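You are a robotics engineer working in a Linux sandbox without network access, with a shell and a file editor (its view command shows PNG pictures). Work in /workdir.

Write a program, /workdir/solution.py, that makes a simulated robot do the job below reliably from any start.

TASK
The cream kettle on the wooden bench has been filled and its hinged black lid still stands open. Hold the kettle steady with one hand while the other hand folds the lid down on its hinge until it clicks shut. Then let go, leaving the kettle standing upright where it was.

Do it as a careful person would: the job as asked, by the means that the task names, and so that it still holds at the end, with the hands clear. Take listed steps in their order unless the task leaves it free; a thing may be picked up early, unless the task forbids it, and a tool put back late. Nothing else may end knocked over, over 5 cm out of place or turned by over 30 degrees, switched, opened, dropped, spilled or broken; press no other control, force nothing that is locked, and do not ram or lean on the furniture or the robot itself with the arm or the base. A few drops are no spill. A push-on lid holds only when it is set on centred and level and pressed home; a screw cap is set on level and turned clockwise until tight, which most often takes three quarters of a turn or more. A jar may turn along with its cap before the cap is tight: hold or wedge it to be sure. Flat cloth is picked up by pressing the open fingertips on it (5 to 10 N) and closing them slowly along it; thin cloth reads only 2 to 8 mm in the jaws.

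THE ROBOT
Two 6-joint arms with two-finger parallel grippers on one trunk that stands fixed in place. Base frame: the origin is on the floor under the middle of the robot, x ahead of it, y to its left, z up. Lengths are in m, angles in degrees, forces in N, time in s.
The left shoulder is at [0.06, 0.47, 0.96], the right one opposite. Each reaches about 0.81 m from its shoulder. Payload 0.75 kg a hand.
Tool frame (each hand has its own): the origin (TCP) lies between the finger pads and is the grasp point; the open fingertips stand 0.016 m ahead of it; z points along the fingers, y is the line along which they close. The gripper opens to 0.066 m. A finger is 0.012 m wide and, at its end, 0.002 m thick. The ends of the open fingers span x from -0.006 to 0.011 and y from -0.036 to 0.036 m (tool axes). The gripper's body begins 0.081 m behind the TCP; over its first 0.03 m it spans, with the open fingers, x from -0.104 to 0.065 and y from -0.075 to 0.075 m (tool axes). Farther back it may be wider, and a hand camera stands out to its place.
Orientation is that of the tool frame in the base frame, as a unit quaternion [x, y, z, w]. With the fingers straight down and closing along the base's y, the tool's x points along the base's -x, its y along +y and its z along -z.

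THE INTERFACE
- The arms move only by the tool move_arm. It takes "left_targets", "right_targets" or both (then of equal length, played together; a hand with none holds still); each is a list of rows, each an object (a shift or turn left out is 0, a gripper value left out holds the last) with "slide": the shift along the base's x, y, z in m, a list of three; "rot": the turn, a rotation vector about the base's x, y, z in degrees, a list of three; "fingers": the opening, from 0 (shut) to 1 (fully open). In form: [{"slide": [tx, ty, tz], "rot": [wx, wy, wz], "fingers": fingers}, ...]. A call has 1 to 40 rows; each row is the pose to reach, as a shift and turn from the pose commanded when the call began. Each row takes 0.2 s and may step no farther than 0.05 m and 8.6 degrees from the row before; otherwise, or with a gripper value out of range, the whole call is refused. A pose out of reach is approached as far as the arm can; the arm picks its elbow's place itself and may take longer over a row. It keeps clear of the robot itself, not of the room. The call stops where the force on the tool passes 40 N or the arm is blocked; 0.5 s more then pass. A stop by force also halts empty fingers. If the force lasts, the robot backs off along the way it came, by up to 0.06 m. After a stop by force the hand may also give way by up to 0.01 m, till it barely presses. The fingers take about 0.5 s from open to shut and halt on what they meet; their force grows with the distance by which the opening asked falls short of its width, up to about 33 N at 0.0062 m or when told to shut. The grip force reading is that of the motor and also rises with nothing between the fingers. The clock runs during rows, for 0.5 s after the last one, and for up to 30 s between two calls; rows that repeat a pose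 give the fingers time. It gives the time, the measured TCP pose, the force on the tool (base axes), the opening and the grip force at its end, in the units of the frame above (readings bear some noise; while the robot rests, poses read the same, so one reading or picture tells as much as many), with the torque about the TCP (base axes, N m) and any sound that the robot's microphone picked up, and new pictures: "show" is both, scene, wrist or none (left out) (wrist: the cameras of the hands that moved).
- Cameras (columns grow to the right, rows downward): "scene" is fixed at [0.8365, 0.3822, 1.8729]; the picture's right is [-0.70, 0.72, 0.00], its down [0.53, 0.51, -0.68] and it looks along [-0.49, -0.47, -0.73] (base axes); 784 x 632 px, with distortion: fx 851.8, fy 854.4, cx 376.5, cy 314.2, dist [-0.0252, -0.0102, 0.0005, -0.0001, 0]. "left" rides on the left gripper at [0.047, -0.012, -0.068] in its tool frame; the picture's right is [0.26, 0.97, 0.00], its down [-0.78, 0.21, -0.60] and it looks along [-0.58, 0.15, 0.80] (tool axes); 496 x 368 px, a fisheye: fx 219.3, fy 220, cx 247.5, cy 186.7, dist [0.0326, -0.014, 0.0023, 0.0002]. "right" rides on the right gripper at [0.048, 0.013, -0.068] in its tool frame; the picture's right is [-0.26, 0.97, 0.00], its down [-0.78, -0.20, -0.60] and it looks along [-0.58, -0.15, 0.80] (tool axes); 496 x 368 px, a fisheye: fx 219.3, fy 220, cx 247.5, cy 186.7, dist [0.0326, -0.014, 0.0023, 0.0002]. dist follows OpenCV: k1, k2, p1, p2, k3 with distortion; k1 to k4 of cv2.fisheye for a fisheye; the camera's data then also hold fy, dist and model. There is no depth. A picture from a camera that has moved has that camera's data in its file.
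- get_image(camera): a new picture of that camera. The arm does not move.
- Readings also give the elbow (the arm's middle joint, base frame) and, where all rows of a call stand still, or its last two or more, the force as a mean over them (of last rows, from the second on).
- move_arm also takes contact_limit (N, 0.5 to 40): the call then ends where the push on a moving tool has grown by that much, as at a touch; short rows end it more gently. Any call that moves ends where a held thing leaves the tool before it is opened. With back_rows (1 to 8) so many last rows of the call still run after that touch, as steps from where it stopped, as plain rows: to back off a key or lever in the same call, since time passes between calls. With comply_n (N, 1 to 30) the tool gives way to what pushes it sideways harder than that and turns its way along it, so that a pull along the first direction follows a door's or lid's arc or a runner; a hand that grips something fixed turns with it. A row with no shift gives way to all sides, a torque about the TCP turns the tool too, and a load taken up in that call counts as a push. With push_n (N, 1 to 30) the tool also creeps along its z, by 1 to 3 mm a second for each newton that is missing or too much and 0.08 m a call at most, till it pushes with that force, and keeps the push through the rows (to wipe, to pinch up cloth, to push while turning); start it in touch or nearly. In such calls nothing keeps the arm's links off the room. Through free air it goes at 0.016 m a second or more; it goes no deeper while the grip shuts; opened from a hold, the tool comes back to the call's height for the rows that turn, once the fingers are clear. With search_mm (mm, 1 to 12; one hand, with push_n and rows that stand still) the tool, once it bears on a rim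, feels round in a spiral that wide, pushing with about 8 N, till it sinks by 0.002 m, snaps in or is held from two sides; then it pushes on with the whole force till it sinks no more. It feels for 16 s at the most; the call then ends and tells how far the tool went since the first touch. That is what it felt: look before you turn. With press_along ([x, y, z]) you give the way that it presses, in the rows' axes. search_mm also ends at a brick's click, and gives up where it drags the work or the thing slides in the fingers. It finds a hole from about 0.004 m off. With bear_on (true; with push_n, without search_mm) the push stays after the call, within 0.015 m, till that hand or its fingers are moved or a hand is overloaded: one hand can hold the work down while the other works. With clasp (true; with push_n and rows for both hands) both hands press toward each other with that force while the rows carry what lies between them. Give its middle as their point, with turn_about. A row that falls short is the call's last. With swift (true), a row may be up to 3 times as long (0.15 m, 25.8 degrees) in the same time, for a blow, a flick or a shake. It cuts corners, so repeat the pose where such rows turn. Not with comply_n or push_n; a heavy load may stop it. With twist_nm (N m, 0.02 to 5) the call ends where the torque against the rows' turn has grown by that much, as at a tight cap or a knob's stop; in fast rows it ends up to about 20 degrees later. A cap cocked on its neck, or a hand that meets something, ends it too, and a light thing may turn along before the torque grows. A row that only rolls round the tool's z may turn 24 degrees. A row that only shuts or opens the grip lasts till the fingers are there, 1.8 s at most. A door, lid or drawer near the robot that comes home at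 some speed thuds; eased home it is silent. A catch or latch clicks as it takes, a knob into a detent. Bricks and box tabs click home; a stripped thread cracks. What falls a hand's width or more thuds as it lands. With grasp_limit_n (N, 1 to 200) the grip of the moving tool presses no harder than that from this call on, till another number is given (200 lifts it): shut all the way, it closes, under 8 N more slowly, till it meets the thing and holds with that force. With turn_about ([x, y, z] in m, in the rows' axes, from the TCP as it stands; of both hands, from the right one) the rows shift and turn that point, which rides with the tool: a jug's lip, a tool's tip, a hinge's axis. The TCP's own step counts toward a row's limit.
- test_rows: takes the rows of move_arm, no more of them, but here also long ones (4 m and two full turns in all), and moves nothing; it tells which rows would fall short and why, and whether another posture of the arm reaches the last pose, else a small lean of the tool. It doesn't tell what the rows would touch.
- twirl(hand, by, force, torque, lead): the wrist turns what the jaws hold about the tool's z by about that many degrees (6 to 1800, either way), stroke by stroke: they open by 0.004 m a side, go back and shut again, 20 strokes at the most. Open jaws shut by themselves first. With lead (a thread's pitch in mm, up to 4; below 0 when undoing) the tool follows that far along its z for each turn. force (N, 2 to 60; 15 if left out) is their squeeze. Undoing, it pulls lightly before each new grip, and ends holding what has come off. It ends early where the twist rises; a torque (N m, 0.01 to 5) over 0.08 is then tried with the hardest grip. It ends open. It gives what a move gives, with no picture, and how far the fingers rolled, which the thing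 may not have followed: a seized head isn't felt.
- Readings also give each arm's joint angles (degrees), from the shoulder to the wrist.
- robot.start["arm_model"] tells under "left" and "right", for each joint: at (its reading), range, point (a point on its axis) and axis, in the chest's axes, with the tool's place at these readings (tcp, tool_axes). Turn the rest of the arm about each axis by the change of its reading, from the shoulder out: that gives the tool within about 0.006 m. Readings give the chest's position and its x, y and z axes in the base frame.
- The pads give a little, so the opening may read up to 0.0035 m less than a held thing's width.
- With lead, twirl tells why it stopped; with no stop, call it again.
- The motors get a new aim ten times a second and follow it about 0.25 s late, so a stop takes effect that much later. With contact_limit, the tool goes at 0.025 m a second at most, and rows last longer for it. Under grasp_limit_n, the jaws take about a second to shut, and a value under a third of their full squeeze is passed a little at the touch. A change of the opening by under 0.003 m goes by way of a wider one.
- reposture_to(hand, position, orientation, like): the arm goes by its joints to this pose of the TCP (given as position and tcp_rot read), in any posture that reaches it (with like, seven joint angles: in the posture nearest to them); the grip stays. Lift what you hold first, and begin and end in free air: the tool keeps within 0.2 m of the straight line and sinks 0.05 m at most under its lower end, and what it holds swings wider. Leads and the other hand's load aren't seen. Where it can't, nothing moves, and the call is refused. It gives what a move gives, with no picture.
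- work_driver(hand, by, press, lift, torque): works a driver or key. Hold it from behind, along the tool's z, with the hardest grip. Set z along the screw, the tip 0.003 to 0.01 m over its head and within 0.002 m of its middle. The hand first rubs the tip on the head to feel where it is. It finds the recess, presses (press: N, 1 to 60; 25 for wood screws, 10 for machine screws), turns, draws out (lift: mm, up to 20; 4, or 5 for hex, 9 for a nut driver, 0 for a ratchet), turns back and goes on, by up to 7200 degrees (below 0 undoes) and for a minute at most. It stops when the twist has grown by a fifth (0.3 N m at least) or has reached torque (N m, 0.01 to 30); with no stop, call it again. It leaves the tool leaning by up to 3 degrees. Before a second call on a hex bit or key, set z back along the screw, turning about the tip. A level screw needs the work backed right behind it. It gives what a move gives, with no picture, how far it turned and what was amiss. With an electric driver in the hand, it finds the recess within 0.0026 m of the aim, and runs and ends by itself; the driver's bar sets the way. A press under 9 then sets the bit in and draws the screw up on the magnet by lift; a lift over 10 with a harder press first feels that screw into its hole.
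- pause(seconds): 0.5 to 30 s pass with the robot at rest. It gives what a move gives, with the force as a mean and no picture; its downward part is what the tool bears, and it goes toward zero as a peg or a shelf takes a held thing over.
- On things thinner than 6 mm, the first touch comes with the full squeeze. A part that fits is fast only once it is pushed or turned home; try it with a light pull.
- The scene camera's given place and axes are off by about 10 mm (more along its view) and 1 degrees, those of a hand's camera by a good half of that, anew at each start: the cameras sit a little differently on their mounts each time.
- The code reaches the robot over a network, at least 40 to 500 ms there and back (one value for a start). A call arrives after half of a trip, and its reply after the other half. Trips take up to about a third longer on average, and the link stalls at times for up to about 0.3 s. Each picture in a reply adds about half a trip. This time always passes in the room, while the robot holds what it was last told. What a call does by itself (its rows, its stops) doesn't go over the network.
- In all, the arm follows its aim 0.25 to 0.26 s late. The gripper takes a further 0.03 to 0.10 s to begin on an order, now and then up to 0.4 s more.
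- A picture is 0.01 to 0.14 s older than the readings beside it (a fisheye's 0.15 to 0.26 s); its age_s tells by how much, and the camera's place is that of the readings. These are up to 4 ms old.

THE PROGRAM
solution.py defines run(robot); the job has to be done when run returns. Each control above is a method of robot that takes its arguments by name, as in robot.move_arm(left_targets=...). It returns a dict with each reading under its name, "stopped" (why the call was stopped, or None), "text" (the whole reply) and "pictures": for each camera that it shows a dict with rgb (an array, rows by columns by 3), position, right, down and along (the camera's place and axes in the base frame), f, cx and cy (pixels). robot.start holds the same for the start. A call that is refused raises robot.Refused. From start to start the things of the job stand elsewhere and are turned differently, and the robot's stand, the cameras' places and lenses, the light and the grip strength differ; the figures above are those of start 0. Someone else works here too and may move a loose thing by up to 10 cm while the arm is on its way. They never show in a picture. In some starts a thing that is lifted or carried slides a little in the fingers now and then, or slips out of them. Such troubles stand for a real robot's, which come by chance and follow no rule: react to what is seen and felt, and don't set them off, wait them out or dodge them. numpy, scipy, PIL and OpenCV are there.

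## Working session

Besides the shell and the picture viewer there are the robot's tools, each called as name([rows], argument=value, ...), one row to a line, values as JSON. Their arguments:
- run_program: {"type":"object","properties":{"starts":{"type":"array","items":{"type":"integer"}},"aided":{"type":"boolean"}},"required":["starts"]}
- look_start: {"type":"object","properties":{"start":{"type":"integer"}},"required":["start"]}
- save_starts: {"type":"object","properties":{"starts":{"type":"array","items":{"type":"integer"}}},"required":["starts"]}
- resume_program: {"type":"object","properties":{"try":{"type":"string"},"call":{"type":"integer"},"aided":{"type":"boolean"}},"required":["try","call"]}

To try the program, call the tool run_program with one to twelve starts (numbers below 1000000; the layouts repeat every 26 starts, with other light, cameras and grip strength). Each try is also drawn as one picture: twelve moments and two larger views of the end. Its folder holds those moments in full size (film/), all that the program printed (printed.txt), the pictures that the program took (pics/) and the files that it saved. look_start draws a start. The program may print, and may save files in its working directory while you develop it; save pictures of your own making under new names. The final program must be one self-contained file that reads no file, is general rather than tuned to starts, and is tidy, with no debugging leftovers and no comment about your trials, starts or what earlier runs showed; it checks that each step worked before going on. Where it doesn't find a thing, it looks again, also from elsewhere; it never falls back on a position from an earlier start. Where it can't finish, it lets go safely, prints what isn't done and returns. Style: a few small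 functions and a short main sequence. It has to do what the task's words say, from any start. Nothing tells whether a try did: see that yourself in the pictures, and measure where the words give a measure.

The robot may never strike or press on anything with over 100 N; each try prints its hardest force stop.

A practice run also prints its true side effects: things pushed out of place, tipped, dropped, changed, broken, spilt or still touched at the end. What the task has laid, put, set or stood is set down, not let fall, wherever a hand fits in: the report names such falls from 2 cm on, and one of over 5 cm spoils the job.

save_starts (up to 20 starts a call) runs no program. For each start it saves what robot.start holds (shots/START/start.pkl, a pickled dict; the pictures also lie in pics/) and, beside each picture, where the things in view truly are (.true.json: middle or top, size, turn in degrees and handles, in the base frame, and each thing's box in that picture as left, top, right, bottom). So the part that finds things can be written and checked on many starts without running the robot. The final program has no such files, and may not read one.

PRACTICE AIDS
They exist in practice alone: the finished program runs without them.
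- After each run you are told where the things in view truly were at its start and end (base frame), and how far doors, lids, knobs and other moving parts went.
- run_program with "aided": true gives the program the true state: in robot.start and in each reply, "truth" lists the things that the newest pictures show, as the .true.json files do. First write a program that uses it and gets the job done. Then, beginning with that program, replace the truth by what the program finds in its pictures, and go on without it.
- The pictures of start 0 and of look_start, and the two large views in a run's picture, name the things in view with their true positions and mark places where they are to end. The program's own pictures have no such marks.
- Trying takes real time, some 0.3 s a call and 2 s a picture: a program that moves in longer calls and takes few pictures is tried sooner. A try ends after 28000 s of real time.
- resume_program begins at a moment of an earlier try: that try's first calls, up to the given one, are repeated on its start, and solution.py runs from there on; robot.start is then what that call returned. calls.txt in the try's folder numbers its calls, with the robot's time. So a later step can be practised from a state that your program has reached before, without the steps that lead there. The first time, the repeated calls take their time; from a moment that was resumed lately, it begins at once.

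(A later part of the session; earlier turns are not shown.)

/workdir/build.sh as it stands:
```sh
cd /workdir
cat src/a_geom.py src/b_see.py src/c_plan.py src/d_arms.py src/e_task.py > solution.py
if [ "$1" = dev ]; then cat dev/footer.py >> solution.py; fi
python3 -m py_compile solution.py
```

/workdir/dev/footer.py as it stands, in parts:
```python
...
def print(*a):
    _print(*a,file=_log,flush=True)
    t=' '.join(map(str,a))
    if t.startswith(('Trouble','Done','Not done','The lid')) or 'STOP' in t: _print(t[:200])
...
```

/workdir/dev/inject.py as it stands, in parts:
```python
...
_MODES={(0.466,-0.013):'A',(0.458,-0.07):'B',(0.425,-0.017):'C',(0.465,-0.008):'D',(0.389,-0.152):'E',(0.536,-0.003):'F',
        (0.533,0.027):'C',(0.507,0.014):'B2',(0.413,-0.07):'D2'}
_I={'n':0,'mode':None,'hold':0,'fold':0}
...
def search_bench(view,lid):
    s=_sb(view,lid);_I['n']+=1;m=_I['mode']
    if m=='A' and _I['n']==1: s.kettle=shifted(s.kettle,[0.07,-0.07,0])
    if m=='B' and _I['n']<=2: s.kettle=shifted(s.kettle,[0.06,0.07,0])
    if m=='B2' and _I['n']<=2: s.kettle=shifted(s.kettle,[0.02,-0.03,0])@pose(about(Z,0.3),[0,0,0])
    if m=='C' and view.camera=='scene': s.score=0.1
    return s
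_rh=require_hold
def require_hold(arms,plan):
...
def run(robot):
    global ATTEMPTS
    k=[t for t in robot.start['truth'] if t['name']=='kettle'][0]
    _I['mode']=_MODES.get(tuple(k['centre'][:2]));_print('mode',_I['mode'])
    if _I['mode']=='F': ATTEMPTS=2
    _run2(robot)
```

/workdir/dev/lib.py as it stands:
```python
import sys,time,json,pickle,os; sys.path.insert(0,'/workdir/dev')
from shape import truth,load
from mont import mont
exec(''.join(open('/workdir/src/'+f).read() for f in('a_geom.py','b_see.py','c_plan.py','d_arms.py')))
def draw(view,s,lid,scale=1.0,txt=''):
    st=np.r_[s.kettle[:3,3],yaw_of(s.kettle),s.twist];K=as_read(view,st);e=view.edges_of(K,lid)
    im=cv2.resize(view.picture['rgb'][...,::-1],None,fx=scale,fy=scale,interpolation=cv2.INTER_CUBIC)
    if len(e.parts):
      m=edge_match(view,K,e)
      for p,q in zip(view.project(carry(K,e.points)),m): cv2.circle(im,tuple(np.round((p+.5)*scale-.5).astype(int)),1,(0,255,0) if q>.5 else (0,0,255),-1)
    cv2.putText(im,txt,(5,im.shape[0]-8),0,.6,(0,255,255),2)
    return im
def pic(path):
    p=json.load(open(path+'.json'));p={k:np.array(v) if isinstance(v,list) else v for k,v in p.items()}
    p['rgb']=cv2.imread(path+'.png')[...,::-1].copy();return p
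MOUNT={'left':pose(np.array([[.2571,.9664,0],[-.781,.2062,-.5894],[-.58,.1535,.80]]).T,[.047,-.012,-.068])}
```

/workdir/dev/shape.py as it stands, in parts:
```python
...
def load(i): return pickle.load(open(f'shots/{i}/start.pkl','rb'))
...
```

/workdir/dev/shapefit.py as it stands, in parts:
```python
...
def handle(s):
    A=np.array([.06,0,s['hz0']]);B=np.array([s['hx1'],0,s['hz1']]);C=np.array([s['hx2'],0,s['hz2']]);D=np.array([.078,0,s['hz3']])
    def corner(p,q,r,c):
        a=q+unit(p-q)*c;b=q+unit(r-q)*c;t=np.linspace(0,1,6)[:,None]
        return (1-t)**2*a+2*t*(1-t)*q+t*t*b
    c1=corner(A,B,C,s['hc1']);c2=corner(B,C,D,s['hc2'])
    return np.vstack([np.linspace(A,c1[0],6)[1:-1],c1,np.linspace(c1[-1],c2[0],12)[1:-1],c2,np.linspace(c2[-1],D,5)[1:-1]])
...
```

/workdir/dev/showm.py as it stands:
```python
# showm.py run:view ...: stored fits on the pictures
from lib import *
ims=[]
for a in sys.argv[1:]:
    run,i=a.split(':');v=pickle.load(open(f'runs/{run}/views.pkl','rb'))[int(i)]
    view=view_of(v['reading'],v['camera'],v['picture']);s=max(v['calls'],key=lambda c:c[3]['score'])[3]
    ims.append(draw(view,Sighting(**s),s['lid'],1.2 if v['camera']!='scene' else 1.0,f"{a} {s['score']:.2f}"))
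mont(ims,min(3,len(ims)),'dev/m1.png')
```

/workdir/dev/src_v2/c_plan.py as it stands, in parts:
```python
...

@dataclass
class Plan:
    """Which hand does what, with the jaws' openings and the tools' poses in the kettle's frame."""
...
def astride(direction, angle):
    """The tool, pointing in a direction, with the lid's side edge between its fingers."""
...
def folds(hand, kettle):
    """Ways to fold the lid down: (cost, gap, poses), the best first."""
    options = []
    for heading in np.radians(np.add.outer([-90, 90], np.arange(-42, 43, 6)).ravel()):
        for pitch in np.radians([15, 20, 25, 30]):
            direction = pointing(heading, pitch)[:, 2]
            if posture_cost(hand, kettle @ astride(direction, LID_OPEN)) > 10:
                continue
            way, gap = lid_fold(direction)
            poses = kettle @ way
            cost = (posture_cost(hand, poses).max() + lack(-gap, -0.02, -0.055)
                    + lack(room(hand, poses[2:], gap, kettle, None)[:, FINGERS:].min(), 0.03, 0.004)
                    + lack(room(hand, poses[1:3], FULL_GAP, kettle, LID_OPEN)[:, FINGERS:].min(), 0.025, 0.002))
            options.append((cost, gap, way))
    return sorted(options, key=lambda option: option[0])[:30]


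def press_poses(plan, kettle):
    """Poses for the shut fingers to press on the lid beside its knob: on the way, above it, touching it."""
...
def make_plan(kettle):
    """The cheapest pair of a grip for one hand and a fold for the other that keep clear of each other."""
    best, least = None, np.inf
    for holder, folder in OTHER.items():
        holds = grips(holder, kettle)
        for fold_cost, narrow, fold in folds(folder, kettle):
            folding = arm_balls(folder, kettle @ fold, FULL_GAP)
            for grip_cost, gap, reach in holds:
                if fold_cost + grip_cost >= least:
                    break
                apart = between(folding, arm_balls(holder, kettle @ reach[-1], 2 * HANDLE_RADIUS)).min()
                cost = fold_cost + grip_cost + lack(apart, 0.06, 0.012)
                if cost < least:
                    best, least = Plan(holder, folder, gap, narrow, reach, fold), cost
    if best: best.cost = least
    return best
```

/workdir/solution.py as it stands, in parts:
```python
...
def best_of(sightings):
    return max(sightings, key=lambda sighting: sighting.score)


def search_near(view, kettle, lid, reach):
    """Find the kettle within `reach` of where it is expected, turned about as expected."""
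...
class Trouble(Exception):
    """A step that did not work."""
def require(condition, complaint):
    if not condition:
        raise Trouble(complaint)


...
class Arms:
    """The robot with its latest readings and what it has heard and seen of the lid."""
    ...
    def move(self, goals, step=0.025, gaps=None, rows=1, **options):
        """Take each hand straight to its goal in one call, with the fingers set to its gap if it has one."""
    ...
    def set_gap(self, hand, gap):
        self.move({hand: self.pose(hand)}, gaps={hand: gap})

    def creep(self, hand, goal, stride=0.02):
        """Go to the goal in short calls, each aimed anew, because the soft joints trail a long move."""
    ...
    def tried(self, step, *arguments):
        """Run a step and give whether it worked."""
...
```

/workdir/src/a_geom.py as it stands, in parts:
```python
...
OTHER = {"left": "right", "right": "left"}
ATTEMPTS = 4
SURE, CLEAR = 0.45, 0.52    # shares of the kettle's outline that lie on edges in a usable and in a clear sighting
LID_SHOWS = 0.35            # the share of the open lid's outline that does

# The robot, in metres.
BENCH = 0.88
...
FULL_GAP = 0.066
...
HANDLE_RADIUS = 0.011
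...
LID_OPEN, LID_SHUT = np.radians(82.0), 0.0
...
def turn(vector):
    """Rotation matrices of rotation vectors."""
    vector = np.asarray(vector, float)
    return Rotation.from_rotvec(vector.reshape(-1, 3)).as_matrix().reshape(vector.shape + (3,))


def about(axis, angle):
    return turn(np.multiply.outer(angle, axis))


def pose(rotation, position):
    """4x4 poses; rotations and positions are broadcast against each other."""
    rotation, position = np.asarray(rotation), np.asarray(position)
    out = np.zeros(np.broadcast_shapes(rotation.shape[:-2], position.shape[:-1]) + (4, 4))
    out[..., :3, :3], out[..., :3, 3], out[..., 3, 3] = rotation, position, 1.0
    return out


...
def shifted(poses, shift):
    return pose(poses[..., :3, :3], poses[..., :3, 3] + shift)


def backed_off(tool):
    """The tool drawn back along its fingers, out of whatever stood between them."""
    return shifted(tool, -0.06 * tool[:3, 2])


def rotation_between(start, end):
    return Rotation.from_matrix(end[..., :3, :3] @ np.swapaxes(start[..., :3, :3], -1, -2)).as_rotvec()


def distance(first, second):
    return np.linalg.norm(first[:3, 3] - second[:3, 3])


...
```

```bash
cd /workdir && python3 - <<'EOF'
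import pickle,json,numpy as np
R=[];K=[]
for i in range(120):
    st=pickle.load(open(f'shots/{i}/start.pkl','rb'))
    if i==0: print([k for k in st]); print(st['arm_model']['left'][:2] if isinstance(st['arm_model']['left'],list) else st['arm_model']['left'])
    ch=[k for k in st if 'chest' in k and 'pos' in k][0]
    R.append(np.r_[st[ch],st['left_position'],st['right_position'],st['left_elbow'],st['right_elbow']])
    t=json.load(open(f'shots/{i}/pics/000_scene.true.json'))
    t=t if isinstance(t,list) else t.get('things',t)
    k=[x for x in t if x['name']=='kettle'][0];K.append(np.r_[k['centre'],k['size']])
R=np.array(R);K=np.array(K);np.set_printoptions(suppress=True,linewidth=200)
print(R.min(0).round(3),R.max(0).round(3),K.min(0),K.max(0),sep='\n')
EOF
```

```text
['stopped', 'text', 'clock', 'left_position', 'left_tcp_rot', 'left_wrist_force', 'left_moment', 'left_finger_gap', 'left_grasp_force', 'left_joint angles', 'left_elbow', 'right_position', 'right_tcp_rot', 'right_wrist_force', 'right_moment', 'right_finger_gap', 'right_grasp_force', 'right_joint angles', 'right_elbow', 'chest position', 'chest axes', 'pictures', 'arm_model']
{'at': [0.07, -19.19, 0.0, 90.86, -0.08, 108.92, 0.13], 'range': [[-175.0, 175.0], [-104.0, 70.0], [0.0, 0.0], [2.0, 178.0], [-175.0, 175.0], [-105.0, 126.0], [-175.0, 175.0]], 'point': [[0.06, 0.47, -0.0481], [0.06, 0.47, 0.0], [0.06, 0.47, 0.0], [0.0176, 0.4701, 0.3029], [0.2075, 0.4698, 0.3658], [0.3024, 0.4697, 0.3973], [0.3013, 0.4698, 0.2925]], 'axis': [[0.0, 0.0, -1.0], [0.0013, 1.0, 0.0], [0.0, 0.0, 0.0], [0.0013, 1.0, 0.0], [-0.9492, 0.0012, -0.3146], [0.0009, 1.0, 0.0012], [0.0102, -0.0013, 0.9999]], 'slides': [False, False, False, False, False, False, False], 'tcp': [0.3004, 0.4699, 0.1975], 'tool_axes': [[-1.0, -0.0023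, 0.0094], [-0.0023, 1.0, 0.0013], [-0.0094, 0.0013, -1.0]]}
[-0.    -0.     0.96   0.3    0.47   1.157  0.3   -0.471  1.158  0.017  0.47   1.263  0.017 -0.47   1.263]
[ 0.     0.     0.96   0.301  0.471  1.159  0.301 -0.47   1.159  0.018  0.47   1.263  0.018 -0.47   1.263]
[ 0.362 -0.152  0.978  0.219  0.156  0.196]
[0.536 0.109 0.978 0.219 0.156 0.196]
```

```bash
cd /workdir && cat > src/e_task.py <<'EOF'


# ---------------------------------------------------------------- the job

def aimed(sighting, poses):
    """Poses in the kettle's frame as the hand that made the sighting has to read them."""
    poses = sighting.kettle @ poses
    return pose(turn(-sighting.twist) @ poses[..., :3, :3], poses[..., :3, 3])


def stands_as(kettle, before):
    return distance(kettle, before) < 0.04 and np.linalg.norm(rotation_between(before, kettle)) < np.radians(8)


def find_kettle(arms, wanted):
    """Search the bench with the scene camera; short of the wanted score, raise the hands and use their cameras too."""
    seen = search_bench(arms.view("scene"), arms.lid)
    for hand, side in (("left", 1), ("right", -1)):
        if seen.score < wanted:
            arms.move({hand: pose(about(Z, -side * np.pi / 3) @ about(Y, 0.95 * np.pi), [0.3, side * 0.38, 1.24])})
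            seen = best_of([seen, *(search_bench(arms.view(camera), arms.lid) for camera in ("scene", hand))])
    require(seen.score >= SURE, "the kettle is not to be seen")
    return seen.kettle


def look(arms, hand, kettle, lids, reach):
    """The kettle as a hand's camera sees it; where it is in doubt, the hand rises a little and looks again."""
    for rise in (0.0, 0.025):
        if rise:
            arms.move({hand: shifted(arms.pose(hand), rise * Z)})
        view = arms.view(hand)
        sightings = [search_near(view, kettle, lid, reach) for lid in lids]
        seen = sightings[0] if sightings[0].lid_score > LID_SHOWS else best_of(sightings)
        if seen.score >= SURE:
            return seen
    raise Trouble(f"the {hand} hand does not find the kettle where it was")


def look_at_lid(arms, hand, kettle):
    """A sighting that also settles whether the lid is open or down."""
    seen = look(arms, hand, kettle, [LID_OPEN, LID_SHUT], 0.07)
    arms.lid = seen.lid
    return seen


def look_closer(arms, hand, seen, lid):
    """A fresh sighting from nearer by if it is a clear one, else the earlier one."""
    closer = search_near(arms.view(hand), seen.kettle, lid, 0.03)
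    return closer if closer.score >= CLEAR else seen


def get_ready(arms, plan, kettle):
    """Bring both hands to where they wait and look, and make sure that the kettle has not been moved meanwhile."""
    arms.move({plan.holder: kettle @ plan.reach[0], plan.folder: kettle @ plan.fold[0]},
              gaps={plan.holder: plan.reach_gap, plan.folder: FULL_GAP})
    view = arms.view("scene")
    here, anywhere = search_near(view, kettle, arms.lid, 0.03), search_bench(view, arms.lid)
    seen = anywhere if anywhere.score > here.score + 0.05 else here
    require(seen.score < SURE or stands_as(seen.kettle, kettle), "the kettle has been moved")


def require_hold(arms, plan):
    require(abs(arms.gap(plan.holder) - 2 * HANDLE_RADIUS) < 0.012, "the handle is not between the fingers")


def take_handle(arms, plan, kettle):
    """Close in on the handle, looking before each step, and grip it."""
    hand = plan.holder
    arms.exits[hand] = arms.pose(hand), plan.reach_gap
    for goal, reach, stride in zip(plan.reach[1:], (0.07, 0.025, 0.02), (0.06, 0.06, 0.02)):
        seen = look(arms, hand, kettle, [arms.lid], reach)
        kettle = seen.kettle
        arms.creep(hand, aimed(seen, goal), stride)
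    arms.set_gap(hand, 0)
    require_hold(arms, plan)


def fold_lid(arms, plan, seen):
    """Take the lid's edge loosely between the fingers, lead it down along its arc and slide out of the last gap."""
    hand = plan.folder
    arms.creep(hand, aimed(seen, plan.fold[1]), 0.05)
    seen = look_closer(arms, hand, seen, LID_OPEN)
    arms.creep(hand, aimed(seen, plan.fold[2]))
    arms.creep(hand, aimed(seen, plan.fold[3]), 0.006)
    arms.set_gap(hand, plan.fold_gap)
    require_hold(arms, plan)
    for goal in aimed(seen, plan.fold[4:]):
        arms.move({hand: goal}, 0.006)
    arms.creep(hand, backed_off(aimed(seen, plan.fold[-1])), 0.016)
    return seen


def press_lid(arms, plan, kettle, seen):
    """Press lightly on the lowered lid, and harder if its catch has not clicked yet."""
    hand, poses = plan.folder, press_poses(plan, kettle)
    arms.move({hand: aimed(seen, poses[0])}, 0.015, gaps={hand: 0})
    above, touching = aimed(look_closer(arms, hand, seen, LID_SHUT), poses[1:])
    arms.creep(hand, above, 0.05)
    arms.creep(hand, shifted(touching, 0.014 * Z))
    for force in (4, 10, 16):
        require_hold(arms, plan)
        arms.move({hand: arms.pose(hand)}, rows=15, push_n=force, press_along=[0, 0, -1])
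        if arms.clicked:
            break


def withdraw(arms, hand):
    """Free a hand, back it out along its fingers and return it to where it waited."""
    waited, gap = arms.exits[hand]
    if gap:
        arms.set_gap(hand, gap)
    if distance(arms.pose(hand), waited) > 0.05:
        arms.creep(hand, backed_off(arms.pose(hand)))
    arms.move({hand: waited})


def check_lid_down(arms, plan, seen):
    """Withdraw the folding hand and see from there that the lid is down."""
    withdraw(arms, plan.folder)
    require(look_at_lid(arms, plan.folder, seen.kettle).lid == LID_SHUT, "the lid still stands open")


def shut_lid(arms, plan, kettle):
    """With the handle held, fold the lid down and press it home."""
    arms.exits[plan.folder] = arms.pose(plan.folder), None
    seen = look_at_lid(arms, plan.folder, kettle)
    if seen.lid == LID_OPEN:
        seen = fold_lid(arms, plan, seen)
        if not arms.clicked:
            check_lid_down(arms, plan, seen)
    press_lid(arms, plan, kettle, seen)
    check_lid_down(arms, plan, seen)
    require(arms.clicked, "the lid is down but has not clicked")


def hold_and_shut(arms, wanted):
    """One attempt at the job up to the click. Gives the kettle's place; the holding hand is still at the handle."""
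    kettle = find_kettle(arms, wanted)
    plan = make_plan(kettle)
    require(plan, "the kettle stands out of reach")
    get_ready(arms, plan, kettle)
    take_handle(arms, plan, kettle)
    shut_lid(arms, plan, kettle)
    return kettle


def let_go(arms):
    """Withdraw the hands, the folding one first, and take them home. Gives whether both are clear."""
    for hand in reversed(list(arms.exits)):
        if any(arms.tried(withdraw, arms, hand) for _ in range(3)):
            del arms.exits[hand]
    free = {hand: home for hand, home in arms.home.items() if hand not in arms.exits}
    return bool(free) and any(arms.tried(arms.move, free) for _ in range(2)) and not arms.exits


def report(arms, kettle):
    """Say how the job has ended; kettle is where it stood before its lid was shut, None if that has not worked."""
    if kettle is None:
        print("Not done: the lid is not known to be shut.")
        return
    seen = search_near(arms.view("scene"), kettle, LID_SHUT, 0.02)
    if seen.score >= SURE and stands_as(seen.kettle, kettle):
        print("The lid is shut and the kettle stands where it was.")
    else:
        print("The lid is shut, but the kettle is not seen where it was.")


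def run(robot):
    arms, kettle = Arms(robot), None
    for wanted in WANTED_SCORES:
        try:
            kettle = hold_and_shut(arms, wanted)
        except (Trouble, robot.Refused) as trouble:
            print(f"Trouble: {trouble}.")
        if not let_go(arms):
            print("Not done: the hands could not be drawn clear.")
            break
        if kettle is not None:
            break
    report(arms, kettle)
EOF
python3 - <<'EOF'
p='/workdir/src/a_geom.py'; s=open(p).read()
s=s.replace("ATTEMPTS = 4\n","")
s=s.replace('''LID_SHOWS = 0.35            # the share of the open lid's outline that does
''','''LID_SHOWS = 0.35            # the share of the open lid's outline that does
WANTED_SCORES = (SURE, CLEAR, 1.0, 1.0)     # for each attempt, the share below which the hands help to search
''')
open(p,'w').write(s)
p='/workdir/src/c_plan.py'; s=open(p).read()
s=s.replace("    if best: best.cost = least\n","")
s=s.replace("best, least = None, np.inf","best, least = None, WORST_COST")
s=s.replace('''@dataclass
class Plan:''','''WORST_COST = 10.0


@dataclass
class Plan:''')
s=s.replace("astride(direction, LID_OPEN)) > 10:","astride(direction, LID_OPEN)) > WORST_COST:")
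open(p,'w').write(s)
p='/workdir/dev/inject.py'; s=open(p).read()
s=s.replace("global ATTEMPTS","global WANTED_SCORES").replace("ATTEMPTS=2","WANTED_SCORES=WANTED_SCORES[:2]")
s=s.replace("(0.533,0.027):'C'","(0.533,0.027):'C2',(0.455,-0.066):'G',(0.454,0.109):'C2'")
s=s.replace("    return s\n_rh","    if m=='C2' and view.camera!='right': s.score=0.1\n    if m=='G' and view.camera=='scene': s.kettle=s.kettle@pose(about(Z,2.0),[0,0,0]);s.score=0.55\n    return s\n_rh")
open(p,'w').write(s)
EOF
sh build.sh && python3 -m pyflakes solution.py 2>&1 | head; awk 'length>120' solution.py; wc -l solution.py; sh build.sh dev && cat dev/inject.py >> solution.py && python3 -m py_compile solution.py && echo ok
```

```text
python3.13: No module named pyflakes
864 solution.py
ok
```

run_program(starts=[0,22,21,14], aided=true)

```text
start 0: the program ran to its end; ended at 109 s after 65 calls; force stops 0; side effects: none; picture: runs/017_start0/film.png
truly, at the start (base frame, m): kettle middle [0.466, -0.013, 0.978], turned -176.0 degrees; kettle lid middle [0.444, -0.015, 1.136], turned to 81.8 degrees (shut 0.0, open 82.0)
truly, at the end (base frame, m): kettle middle [0.466, -0.015, 0.978], turned -175.0 degrees; kettle lid middle [0.494, -0.013, 1.079], turned to -0.0 degrees (shut 0.0, open 82.0)
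truly, parts that move: kettle lid turns from 0 (shut) to 82 (open) degrees: 81.8 at the start, -0 to 81.8 on the way, -0 at the end; kettle switch turns from 0 (shut) to 14 (open) degrees: 0 at the start, 0 to 0 on the way, 0 at the end; bakers bench drawer slides from 0 (shut) to 352 (open) mm: 0 at the start, 0 to 0 on the way, 0 at the end
mode A
Trouble: the kettle has been moved.
The lid is shut and the kettle stands where it was.

start 22: the program ran to its end; ended at 129 s after 69 calls; force stops 0; side effects: none; picture: runs/017_start22/film.png
truly, at the start (base frame, m): kettle middle [0.533, 0.027, 0.978], turned -75.0 degrees; kettle lid middle [0.539, 0.006, 1.136], turned to 81.8 degrees (shut 0.0, open 82.0)
truly, at the end (base frame, m): kettle middle [0.533, 0.027, 0.978], turned -75.0 degrees; kettle lid middle [0.527, 0.054, 1.079], turned to -0.0 degrees (shut 0.0, open 82.0)
truly, parts that move: kettle lid turns from 0 (shut) to 82 (open) degrees: 81.8 at the start, -0 to 81.8 on the way, -0 at the end; kettle switch turns from 0 (shut) to 14 (open) degrees: 0 at the start, 0 to 0 on the way, 0 at the end; bakers bench drawer slides from 0 (shut) to 352 (open) mm: 0 at the start, 0 to 0 on the way, 0 at the end
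mode C2
The lid is shut and the kettle stands where it was.

start 21: the program ran to its end; ended at 157 s after 86 calls; force stops 0; side effects: none; picture: runs/017_start21/film.png
truly, at the start (base frame, m): kettle middle [0.455, -0.066, 0.978], turned 58.0 degrees; kettle lid middle [0.465, -0.048, 1.136], turned to 81.8 degrees (shut 0.0, open 82.0)
truly, at the end (base frame, m): kettle middle [0.458, -0.066, 0.978], turned 56.0 degrees; kettle lid middle [0.441, -0.089, 1.079], turned to -0.0 degrees (shut 0.0, open 82.0)
truly, parts that move: kettle lid turns from 0 (shut) to 82 (open) degrees: 81.8 at the start, -0 to 81.9 on the way, -0 at the end; kettle switch turns from 0 (shut) to 14 (open) degrees: 0 at the start, 0 to 0 on the way, 0 at the end; bakers bench drawer slides from 0 (shut) to 352 (open) mm: 0 at the start, 0 to 0 on the way, 0 at the end
mode G
Trouble: the left hand does not find the kettle where it was.
Trouble: the left hand does not find the kettle where it was.
The lid is shut and the kettle stands where it was.

start 14: the program ran to its end; ended at 103 s after 32 calls; force stops 0; side effects: none; picture: runs/017_start14/film.png
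truly, at the start (base frame, m): kettle middle [0.454, 0.109, 0.978], turned 160.0 degrees; kettle lid middle [0.434, 0.115, 1.136], turned to 81.8 degrees (shut 0.0, open 82.0); kettle switch middle [0.464, 0.208, 0.902], turned to 0.0 degrees (shut 0.0, open 14.0); egg middle [0.595, 0.35, 0.901], turned 110.0 degrees; pastry brush middle [0.62, -0.465, 0.885], turned 90.0 degrees
truly, at the end (base frame, m): kettle middle [0.454, 0.109, 0.978], turned 160.0 degrees; kettle lid middle [0.434, 0.115, 1.136], turned to 81.8 degrees (shut 0.0, open 82.0); kettle switch middle [0.464, 0.208, 0.902], turned to 0.0 degrees (shut 0.0, open 14.0); egg middle [0.595, 0.35, 0.901], turned 110.0 degrees; pastry brush middle [0.62, -0.465, 0.885], turned 90.0 degrees
truly, parts that move: kettle lid turns from 0 (shut) to 82 (open) degrees: 81.8 at the start, 81.8 to 81.8 on the way, 81.8 at the end; kettle switch turns from 0 (shut) to 14 (open) degrees: 0 at the start, 0 to 0 on the way, 0 at the end
mode C2
Trouble: the kettle is not to be seen.
Trouble: the kettle is not to be seen.
Trouble: the kettle is not to be seen.
Trouble: the kettle is not to be seen.
Not done: the lid is not known to be shut.
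```

```bash
cd /workdir && grep search runs/017_start14/log.txt | head -6 | cut -c1-160; grep search runs/017_start22/log.txt | head -7 | cut -c1-160;  grep -E "search|Troub" runs/017_start21/log.txt | head -24 | cut -c1-160; python3 dev/showm.py 017_start14:2 017_start14:4 017_start22:2 017_start22:4
```

```text
      v0 scene search_bench err=[-9  3  7] dyaw=-1.0 tw=[0.4 0.1 0. ] sc=0.72 lid=82:0.70
      v1 scene search_bench err=[-8  3  7] dyaw=-1.1 tw=[ 0.4  0.1 -0. ] sc=0.72 lid=82:0.70
      v2 left search_bench err=[12  2 -5] dyaw=1.4 tw=[ 0.7 -0.5 -0.6] sc=0.70 lid=82:0.77
      v3 scene search_bench err=[-8  3  7] dyaw=-1.1 tw=[0.4 0.1 0. ] sc=0.72 lid=82:0.70
      v4 right search_bench err=[ 260 -163    5] dyaw=129.1 tw=[-1.8 -0.6 -0.1] sc=0.29 lid=82:0.00
      v5 scene search_bench err=[-10   4   7] dyaw=-1.1 tw=[0.5 0.1 0. ] sc=0.72 lid=82:0.70
      v0 scene search_bench err=[12  4 -1] dyaw=-1.2 tw=[-0.5 -0.9 -0. ] sc=0.79 lid=82:0.81
      v1 scene search_bench err=[12  4 -1] dyaw=-1.2 tw=[-0.5 -0.8 -0. ] sc=0.79 lid=82:0.81
      v2 left search_bench err=[ -2 -21   0] dyaw=-4.4 tw=[-0.8 -0.1  0.4] sc=0.76 lid=82:0.71
      v3 scene search_bench err=[12  3  0] dyaw=-1.2 tw=[-0.5 -0.9 -0. ] sc=0.79 lid=82:0.81
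      v4 right search_bench err=[-17   4   0] dyaw=1.9 tw=[ 0.2 -1.6  0.6] sc=0.75 lid=82:0.79
      v5 scene search_near err=[12 -5  4] dyaw=-0.8 tw=[-1.  -0.7  0.2] sc=0.78 lid=82:0.76
      v5 scene search_bench err=[12  4  0] dyaw=-1.2 tw=[-0.5 -0.8 -0. ] sc=0.79 lid=82:0.81
      v0 scene search_bench err=[13  1 -5] dyaw=1.0 tw=[-0.1  0.1 -0. ] sc=0.82 lid=82:0.84
      v1 scene search_near err=[ 12   2 -19] dyaw=114.7 tw=[-0.4  0.4  0.1] sc=0.44 lid=82:0.14
      v1 scene search_bench err=[13  1 -5] dyaw=1.0 tw=[-0.1  0.1 -0. ] sc=0.82 lid=82:0.84
      v2 left search_near err=[-7 -6 -8] dyaw=116.1 tw=[ 1.6  2.8 -1.6] sc=0.45 lid=82:0.07
      v3 left search_near err=[-5 -4 -1] dyaw=115.9 tw=[ 1.7  2.  -1.2] sc=0.39 lid=82:0.07
Trouble: the left hand does not find the kettle where it was.
      v4 scene search_bench err=[13  1 -5] dyaw=1.0 tw=[-0.1  0.1 -0. ] sc=0.82 lid=82:0.84
      v5 scene search_near err=[ 12   0 -19] dyaw=114.7 tw=[-0.5  0.3  0.1] sc=0.45 lid=82:0.15
      v5 scene search_bench err=[14  1 -3] dyaw=1.1 tw=[-0. -0. -0.] sc=0.83 lid=82:0.86
      v6 left search_near err=[-5 -4 -7] dyaw=115.9 tw=[ 1.9  2.3 -1.3] sc=0.44 lid=82:0.08
      v7 left search_near err=[-2 -2 -1] dyaw=115.8 tw=[ 1.9  1.7 -0.7] sc=0.39 lid=82:0.08
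Trouble: the left hand does not find the kettle where it was.
      v8 scene search_bench err=[12  1 -5] dyaw=1.1 tw=[-0.1  0.1 -0. ] sc=0.81 lid=82:0.84
      v9 scene search_bench err=[12  0 -5] dyaw=1.0 tw=[-0.1  0.1 -0. ] sc=0.81 lid=82:0.84
      v10 left search_bench err=[34  0 -3] dyaw=2.1 tw=[-2.  -0.4 -0.4] sc=0.79 lid=82:0.75
      v11 scene search_bench err=[17  4  0] dyaw=1.0 tw=[ 0.1 -0.2 -0. ] sc=0.82 lid=82:0.86
      v12 right search_bench err=[24 -8 -4] dyaw=-4.3 tw=[ 3.9  3.4 -0.1] sc=0.78 lid=82:0.86
      v13 scene search_near err=[ 8 -4 -1] dyaw=1.4 tw=[-0.1  0.  -0. ] sc=0.66 lid=82:0.86
      v13 scene search_bench err=[ 4 -6 -2] dyaw=1.4 tw=[-0.2  0.1 -0. ] sc=0.65 lid=82:0.83
      v14 left search_near err=[  9  -6 -13] dyaw=2.0 tw=[-0.9 -2.2  0.5] sc=0.66 lid=82:0.53
      v15 left search_near err=[  8 -11 -13] dyaw=1.7 tw=[-1.4 -1.6  1.2] sc=0.64 lid=82:0.37
      v16 left search_near err=[  4 -10 -10] dyaw=1.5 tw=[-2.2 -1.   1.2] sc=0.59 lid=82:0.23
      v17 right search_near err=[-2 27 15] dyaw=3.5 tw=[-2.4  3.1  2. ] sc=0.67 lid=82:0.72
      v17 right search_near err=[ 9 23 19] dyaw=3.9 tw=[-2.2 -0.6  0.4] sc=0.48 lid=0:0.46
```

View /workdir/dev/m1.png

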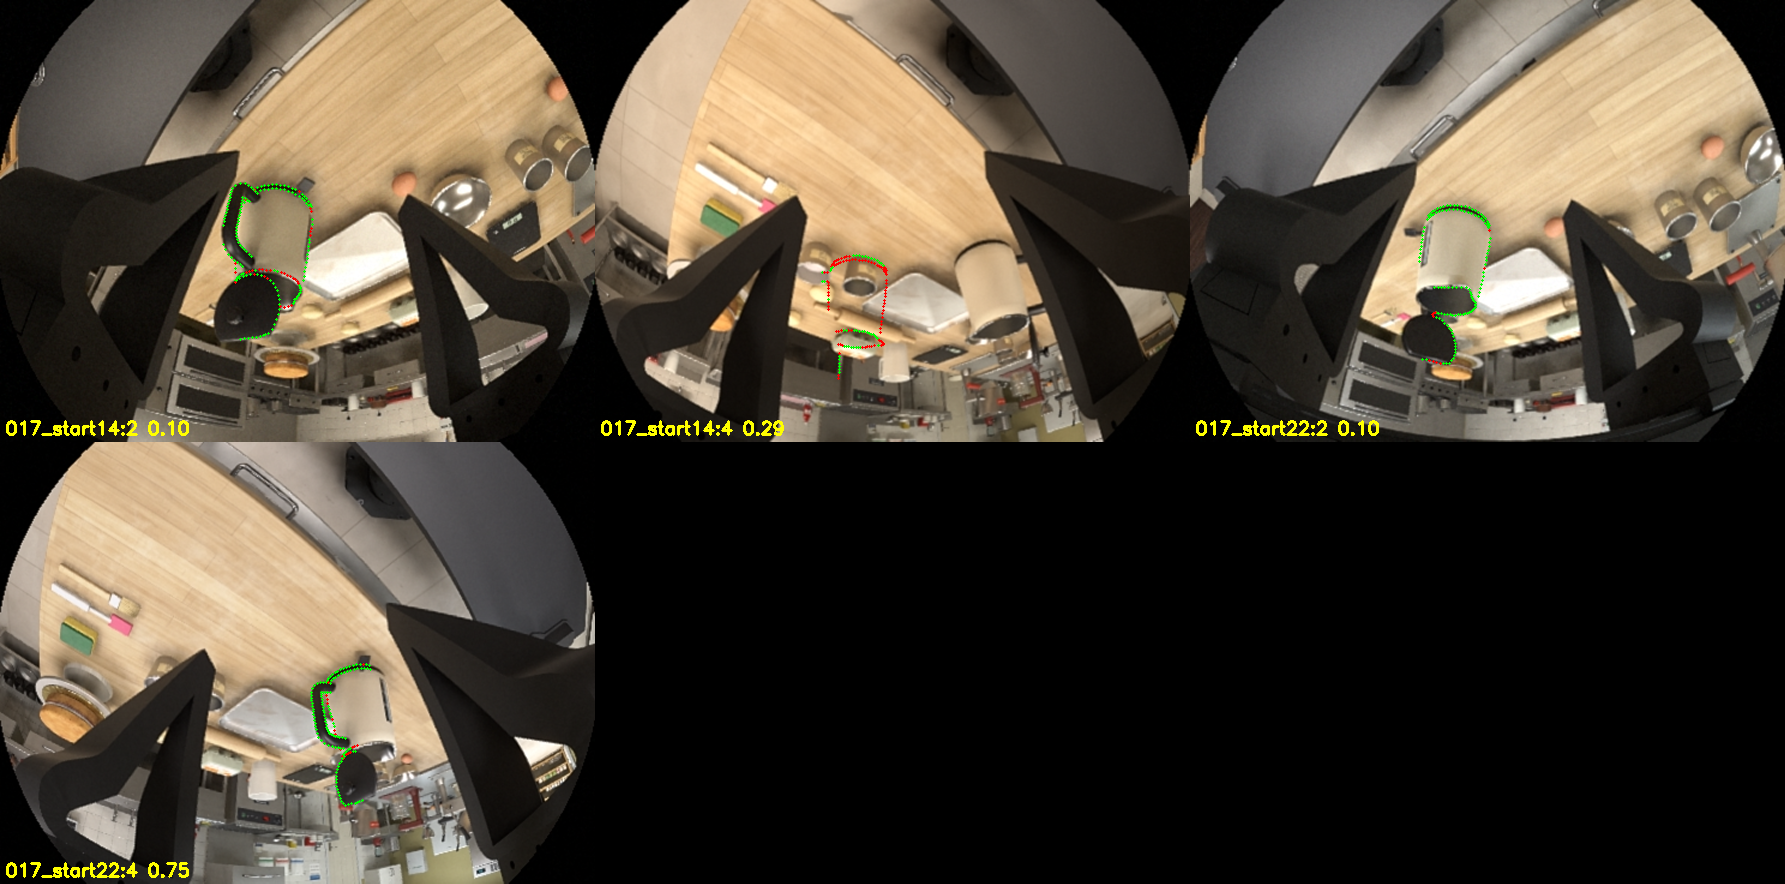

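```bash
cd /workdir && sh build.sh && python3 - <<'EOF'
import ast,re
src=open('/workdir/solution.py').read();t=ast.parse(src)
names=[n.name for n in ast.walk(t) if isinstance(n,(ast.FunctionDef,ast.ClassDef))]+[x.id for n in t.body if isinstance(n,ast.Assign) for g in n.targets for x in ast.walk(g) if isinstance(x,ast.Name)]
print('unused:',[n for n in names if len(re.findall(r'\b'+n+r'\b',src))<2])
print([l for l in src.splitlines() if re.search(r'print|open\(|truth',l)])
EOF
sed -n 1,20p solution.py; md5sum solution.py
```

```text
unused: ['run', 'X']
['            print(f"Trouble: {trouble}.")', '        print("Not done: the lid is not known to be shut.")', '        print("The lid is shut and the kettle stands where it was.")', '        print("The lid is shut, but the kettle is not seen where it was.")', '            print(f"Trouble: {trouble}.")', '            print("Not done: the hands could not be drawn clear.")']
"""Shut the kettle's lid: one hand holds the handle, the other folds the lid down till it clicks."""
from dataclasses import dataclass

import cv2
import numpy as np
from scipy.linalg import null_space
from scipy.ndimage import map_coordinates
from scipy.spatial.transform import Rotation

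X, Y, Z = np.eye(3)
OTHER = {"left": "right", "right": "left"}
SURE, CLEAR = 0.45, 0.52    # shares of the kettle's outline that lie on edges in a usable and in a clear sighting
LID_SHOWS = 0.35            # the share of the open lid's outline that does
WANTED_SCORES = (SURE, CLEAR, 1.0, 1.0)     # for each attempt, the share below which the hands help to search

# The robot, in metres.
BENCH = 0.88
SHOULDER = {"left": np.array([0.06, 0.47, 0.96]), "right": np.array([0.06, -0.47, 0.96])}
UPPER_ARM, FOREARM, HAND_LENGTH = 0.306, 0.300, 0.200
FULL_GAP = 0.066
a9d72639ed273bdfdc5139bcbb3cc98e  solution.py
```

run_program(starts=[130,131,132,133,134,135,136,137,138,139,140,141])

```text
start 130: the program ran to its end; ended at 90 s after 59 calls; force stops 0; side effects: none; picture: runs/018_start130/film.png
truly, at the start (base frame, m): kettle middle [0.466, -0.013, 0.978], turned -176.0 degrees; kettle lid middle [0.444, -0.015, 1.136], turned to 81.8 degrees (shut 0.0, open 82.0)
truly, at the end (base frame, m): kettle middle [0.466, -0.012, 0.978], turned -177.0 degrees; kettle lid middle [0.494, -0.011, 1.079], turned to -0.0 degrees (shut 0.0, open 82.0)
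truly, parts that move: kettle lid turns from 0 (shut) to 82 (open) degrees: 81.8 at the start, -0 to 81.8 on the way, -0 at the end; kettle switch turns from 0 (shut) to 14 (open) degrees: 0 at the start, 0 to 0 on the way, 0 at the end; bakers bench drawer slides from 0 (shut) to 352 (open) mm: 0 at the start, 0 to 0 on the way, 0 at the end
The lid is shut and the kettle stands where it was.

start 131: the program ran to its end; ended at 98 s after 61 calls; force stops 0; side effects: none; picture: runs/018_start131/film.png
truly, at the start (base frame, m): kettle middle [0.536, -0.003, 0.978], turned -89.0 degrees; kettle lid middle [0.537, -0.025, 1.136], turned to 81.8 degrees (shut 0.0, open 82.0)
truly, at the end (base frame, m): kettle middle [0.537, -0.003, 0.978], turned -88.0 degrees; kettle lid middle [0.537, 0.025, 1.079], turned to -0.0 degrees (shut 0.0, open 82.0)
truly, parts that move: kettle lid turns from 0 (shut) to 82 (open) degrees: 81.8 at the start, -0 to 81.8 on the way, -0 at the end; kettle switch turns from 0 (shut) to 14 (open) degrees: 0 at the start, 0 to 0 on the way, 0 at the end; bakers bench drawer slides from 0 (shut) to 352 (open) mm: 0 at the start, 0 to 0 on the way, 0 at the end
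The lid is shut and the kettle stands where it was.

start 132: the program ran to its end; ended at 113 s after 64 calls; force stops 0; side effects: none; picture: runs/018_start132/film.png
truly, at the start (base frame, m): kettle middle [0.388, 0.018, 0.978], turned 78.0 degrees; kettle lid middle [0.392, 0.039, 1.136], turned to 81.8 degrees (shut 0.0, open 82.0); egg middle [0.595, 0.35, 0.901], turned 110.0 degrees; pastry brush middle [0.62, -0.465, 0.885], turned 90.0 degrees
truly, at the end (base frame, m): kettle middle [0.39, 0.017, 0.978], turned 77.0 degrees; kettle lid middle [0.383, -0.01, 1.079], turned to -0.0 degrees (shut 0.0, open 82.0); egg middle [0.595, 0.35, 0.901], turned 110.0 degrees; pastry brush middle [0.62, -0.465, 0.885], turned 90.0 degrees
truly, parts that move: kettle lid turns from 0 (shut) to 82 (open) degrees: 81.8 at the start, -0 to 81.8 on the way, -0 at the end; kettle switch turns from 0 (shut) to 14 (open) degrees: 0 at the start, 0 to 0 on the way, 0 at the end; bakers bench drawer slides from 0 (shut) to 352 (open) mm: 0 at the start, 0 to 0 on the way, 0 at the end
The lid is shut and the kettle stands where it was.

start 133: the program ran to its end; ended at 96 s after 59 calls; force stops 0; side effects: none; picture: runs/018_start133/film.png
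truly, at the start (base frame, m): kettle middle [0.461, 0.023, 0.978], turned 20.0 degrees; kettle lid middle [0.482, 0.031, 1.136], turned to 81.8 degrees (shut 0.0, open 82.0)
truly, at the end (base frame, m): kettle middle [0.465, 0.025, 0.978], turned 17.0 degrees; kettle lid middle [0.438, 0.018, 1.079], turned to -0.0 degrees (shut 0.0, open 82.0)
truly, parts that move: kettle lid turns from 0 (shut) to 82 (open) degrees: 81.8 at the start, -0 to 82 on the way, -0 at the end; kettle switch turns from 0 (shut) to 14 (open) degrees: 0 at the start, 0 to 0 on the way, 0 at the end; bakers bench drawer slides from 0 (shut) to 352 (open) mm: 0 at the start, 0 to 0 on the way, 0 at the end; bench scale tare button slides from 0 (shut) to 2 (open) mm: -0 at the start, -0 to -0 on the way, -0 at the end
The lid is shut and the kettle stands where it was.

start 134: the program ran to its end; ended at 88 s after 58 calls; force stops 0; side effects: none; picture: runs/018_start134/film.png
truly, at the start (base frame, m): kettle middle [0.469, 0.084, 0.978], turned 146.0 degrees; kettle lid middle [0.451, 0.096, 1.136], turned to 81.8 degrees (shut 0.0, open 82.0); kettle switch middle [0.504, 0.177, 0.902], turned to 0.0 degrees (shut 0.0, open 14.0)
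truly, at the end (base frame, m): kettle middle [0.469, 0.083, 0.978], turned 144.0 degrees; kettle lid middle [0.492, 0.066, 1.079], turned to -0.0 degrees (shut 0.0, open 82.0); kettle switch middle [0.506, 0.175, 0.902], turned to 0.0 degrees (shut 0.0, open 14.0)
truly, parts that move: kettle lid turns from 0 (shut) to 82 (open) degrees: 81.8 at the start, -0 to 81.9 on the way, -0 at the end; kettle switch turns from 0 (shut) to 14 (open) degrees: 0 at the start, 0 to 0 on the way, 0 at the end; bakers bench drawer slides from 0 (shut) to 352 (open) mm: 0 at the start, 0 to 0 on the way, 0 at the end
The lid is shut and the kettle stands where it was.

start 135: the program ran to its end; ended at 110 s after 61 calls; force stops 0; side effects: none; picture: runs/018_start135/film.png
truly, at the start (base frame, m): kettle middle [0.444, -0.014, 0.978], turned -110.0 degrees; kettle lid middle [0.438, -0.034, 1.136], turned to 81.8 degrees (shut 0.0, open 82.0); pastry brush middle [0.62, -0.465, 0.885], turned 90.0 degrees
truly, at the end (base frame, m): kettle middle [0.444, -0.013, 0.978], turned -110.0 degrees; kettle lid middle [0.454, 0.013, 1.079], turned to -0.0 degrees (shut 0.0, open 82.0); egg middle [0.595, 0.35, 0.901], turned 110.0 degrees; pastry brush middle [0.62, -0.465, 0.885], turned 90.0 degrees
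truly, parts that move: kettle lid turns from 0 (shut) to 82 (open) degrees: 81.8 at the start, -0 to 81.8 on the way, -0 at the end; kettle switch turns from 0 (shut) to 14 (open) degrees: 0 at the start, 0 to 0 on the way, 0 at the end; bakers bench drawer slides from 0 (shut) to 352 (open) mm: 0 at the start, 0 to 0 on the way, 0 at the end
The lid is shut and the kettle stands where it was.

start 136: the program ran to its end; ended at 101 s after 61 calls; force stops 0; side effects: none; picture: runs/018_start136/film.png
truly, at the start (base frame, m): kettle middle [0.458, -0.07, 0.978], turned 140.0 degrees; kettle lid middle [0.441, -0.056, 1.136], turned to 81.8 degrees (shut 0.0, open 82.0)
truly, at the end (base frame, m): kettle middle [0.458, -0.072, 0.978], turned 141.0 degrees; kettle lid middle [0.479, -0.09, 1.079], turned to -0.0 degrees (shut 0.0, open 82.0)
truly, parts that move: kettle lid turns from 0 (shut) to 82 (open) degrees: 81.8 at the start, -0 to 81.9 on the way, -0 at the end; kettle switch turns from 0 (shut) to 14 (open) degrees: 0 at the start, 0 to 0 on the way, 0 at the end; bakers bench drawer slides from 0 (shut) to 352 (open) mm: 0 at the start, 0 to 0 on the way, 0 at the end
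The lid is shut and the kettle stands where it was.

start 137: the program ran to its end; ended at 110 s after 63 calls; force stops 0; side effects: none; picture: runs/018_start137/film.png
truly, at the start (base frame, m): kettle middle [0.521, 0.098, 0.978], turned -114.0 degrees; kettle lid middle [0.513, 0.078, 1.136], turned to 81.8 degrees (shut 0.0, open 82.0)
truly, at the end (base frame, m): kettle middle [0.522, 0.099, 0.978], turned -114.0 degrees; kettle lid middle [0.534, 0.124, 1.079], turned to -0.0 degrees (shut 0.0, open 82.0)
truly, parts that move: kettle lid turns from 0 (shut) to 82 (open) degrees: 81.8 at the start, -0 to 81.8 on the way, -0 at the end; kettle switch turns from 0 (shut) to 14 (open) degrees: 0 at the start, 0 to 0 on the way, 0 at the end; bakers bench drawer slides from 0 (shut) to 352 (open) mm: 0 at the start, 0 to 0 on the way, 0 at the end
The lid is shut and the kettle stands where it was.

start 138: the program ran to its end; ended at 96 s after 59 calls; force stops 0; side effects: none; picture: runs/018_start138/film.png
truly, at the start (base frame, m): kettle middle [0.478, 0.059, 0.978], turned -90.0 degrees; kettle lid middle [0.478, 0.037, 1.136], turned to 81.8 degrees (shut 0.0, open 82.0); pastry brush middle [0.62, -0.515, 0.885], turned 90.0 degrees; egg middle [0.595, 0.3, 0.901], turned 110.0 degrees
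truly, at the end (base frame, m): kettle middle [0.478, 0.059, 0.978], turned -90.0 degrees; kettle lid middle [0.479, 0.087, 1.079], turned to -0.0 degrees (shut 0.0, open 82.0); egg middle [0.595, 0.3, 0.901], turned 110.0 degrees; pastry brush middle [0.62, -0.515, 0.885], turned 90.0 degrees
truly, parts that move: kettle lid turns from 0 (shut) to 82 (open) degrees: 81.8 at the start, -0 to 81.8 on the way, -0 at the end; kettle switch turns from 0 (shut) to 14 (open) degrees: 0 at the start, 0 to 0 on the way, 0 at the end; bakers bench drawer slides from 0 (shut) to 352 (open) mm: 0 at the start, 0 to 0 on the way, 0 at the end
The lid is shut and the kettle stands where it was.

start 139: the program ran to its end; ended at 100 s after 62 calls; force stops 0; side effects: none; picture: runs/018_start139/film.png
truly, at the start (base frame, m): kettle middle [0.388, -0.018, 0.978], turned 59.0 degrees; kettle lid middle [0.399, 0.001, 1.136], turned to 81.8 degrees (shut 0.0, open 82.0); pastry brush middle [0.62, -0.565, 0.885], turned 90.0 degrees; egg middle [0.62, 0.64, 0.901], turned 110.0 degrees
truly, at the end (base frame, m): kettle middle [0.39, -0.018, 0.978], turned 58.0 degrees; kettle lid middle [0.374, -0.042, 1.079], turned to -0.0 degrees (shut 0.0, open 82.0); pastry brush middle [0.62, -0.565, 0.885], turned 90.0 degrees; egg middle [0.62, 0.64, 0.901], turned 110.0 degrees
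truly, parts that move: kettle lid turns from 0 (shut) to 82 (open) degrees: 81.8 at the start, -0 to 81.9 on the way, -0 at the end; kettle switch turns from 0 (shut) to 14 (open) degrees: 0 at the start, 0 to 0 on the way, 0 at the end; bakers bench drawer slides from 0 (shut) to 352 (open) mm: 0 at the start, 0 to 0 on the way, 0 at the end
The lid is shut and the kettle stands where it was.

start 140: the program ran to its end; ended at 86 s after 59 calls; force stops 0; side effects: none; picture: runs/018_start140/film.png
truly, at the start (base frame, m): kettle middle [0.389, -0.152, 0.978], turned -168.0 degrees; kettle lid middle [0.368, -0.157, 1.136], turned to 81.8 degrees (shut 0.0, open 82.0); pastry brush middle [0.62, -0.565, 0.885], turned 90.0 degrees; egg middle [0.62, 0.64, 0.901], turned 110.0 degrees; egg middle [0.595, 0.25, 0.901], turned 110.0 degrees
truly, at the end (base frame, m): kettle middle [0.389, -0.151, 0.978], turned -170.0 degrees; kettle lid middle [0.416, -0.146, 1.079], turned to -0.0 degrees (shut 0.0, open 82.0); pastry brush middle [0.62, -0.565, 0.885], turned 90.0 degrees
truly, parts that move: kettle lid turns from 0 (shut) to 82 (open) degrees: 81.8 at the start, -0 to 81.8 on the way, -0 at the end; kettle switch turns from 0 (shut) to 14 (open) degrees: 0 at the start, 0 to 0 on the way, 0 at the end; bakers bench drawer slides from 0 (shut) to 352 (open) mm: 0 at the start, 0 to 0 on the way, 0 at the end
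The lid is shut and the kettle stands where it was.

start 141: the program ran to its end; ended at 98 s after 60 calls; force stops 0; side effects: none; picture: runs/018_start141/film.png
truly, at the start (base frame, m): kettle middle [0.448, 0.049, 0.978], turned 125.0 degrees; kettle lid middle [0.435, 0.066, 1.136], turned to 81.8 degrees (shut 0.0, open 82.0)
truly, at the end (base frame, m): kettle middle [0.45, 0.048, 0.978], turned 124.0 degrees; kettle lid middle [0.465, 0.024, 1.079], turned to -0.0 degrees (shut 0.0, open 82.0)
truly, parts that move: kettle lid turns from 0 (shut) to 82 (open) degrees: 81.8 at the start, -0 to 81.9 on the way, -0 at the end; kettle switch turns from 0 (shut) to 14 (open) degrees: 0 at the start, 0 to 0 on the way, 0 at the end; bakers bench drawer slides from 0 (shut) to 352 (open) mm: 0 at the start, 0 to 0 on the way, 0 at the end
The lid is shut and the kettle stands where it was.
```

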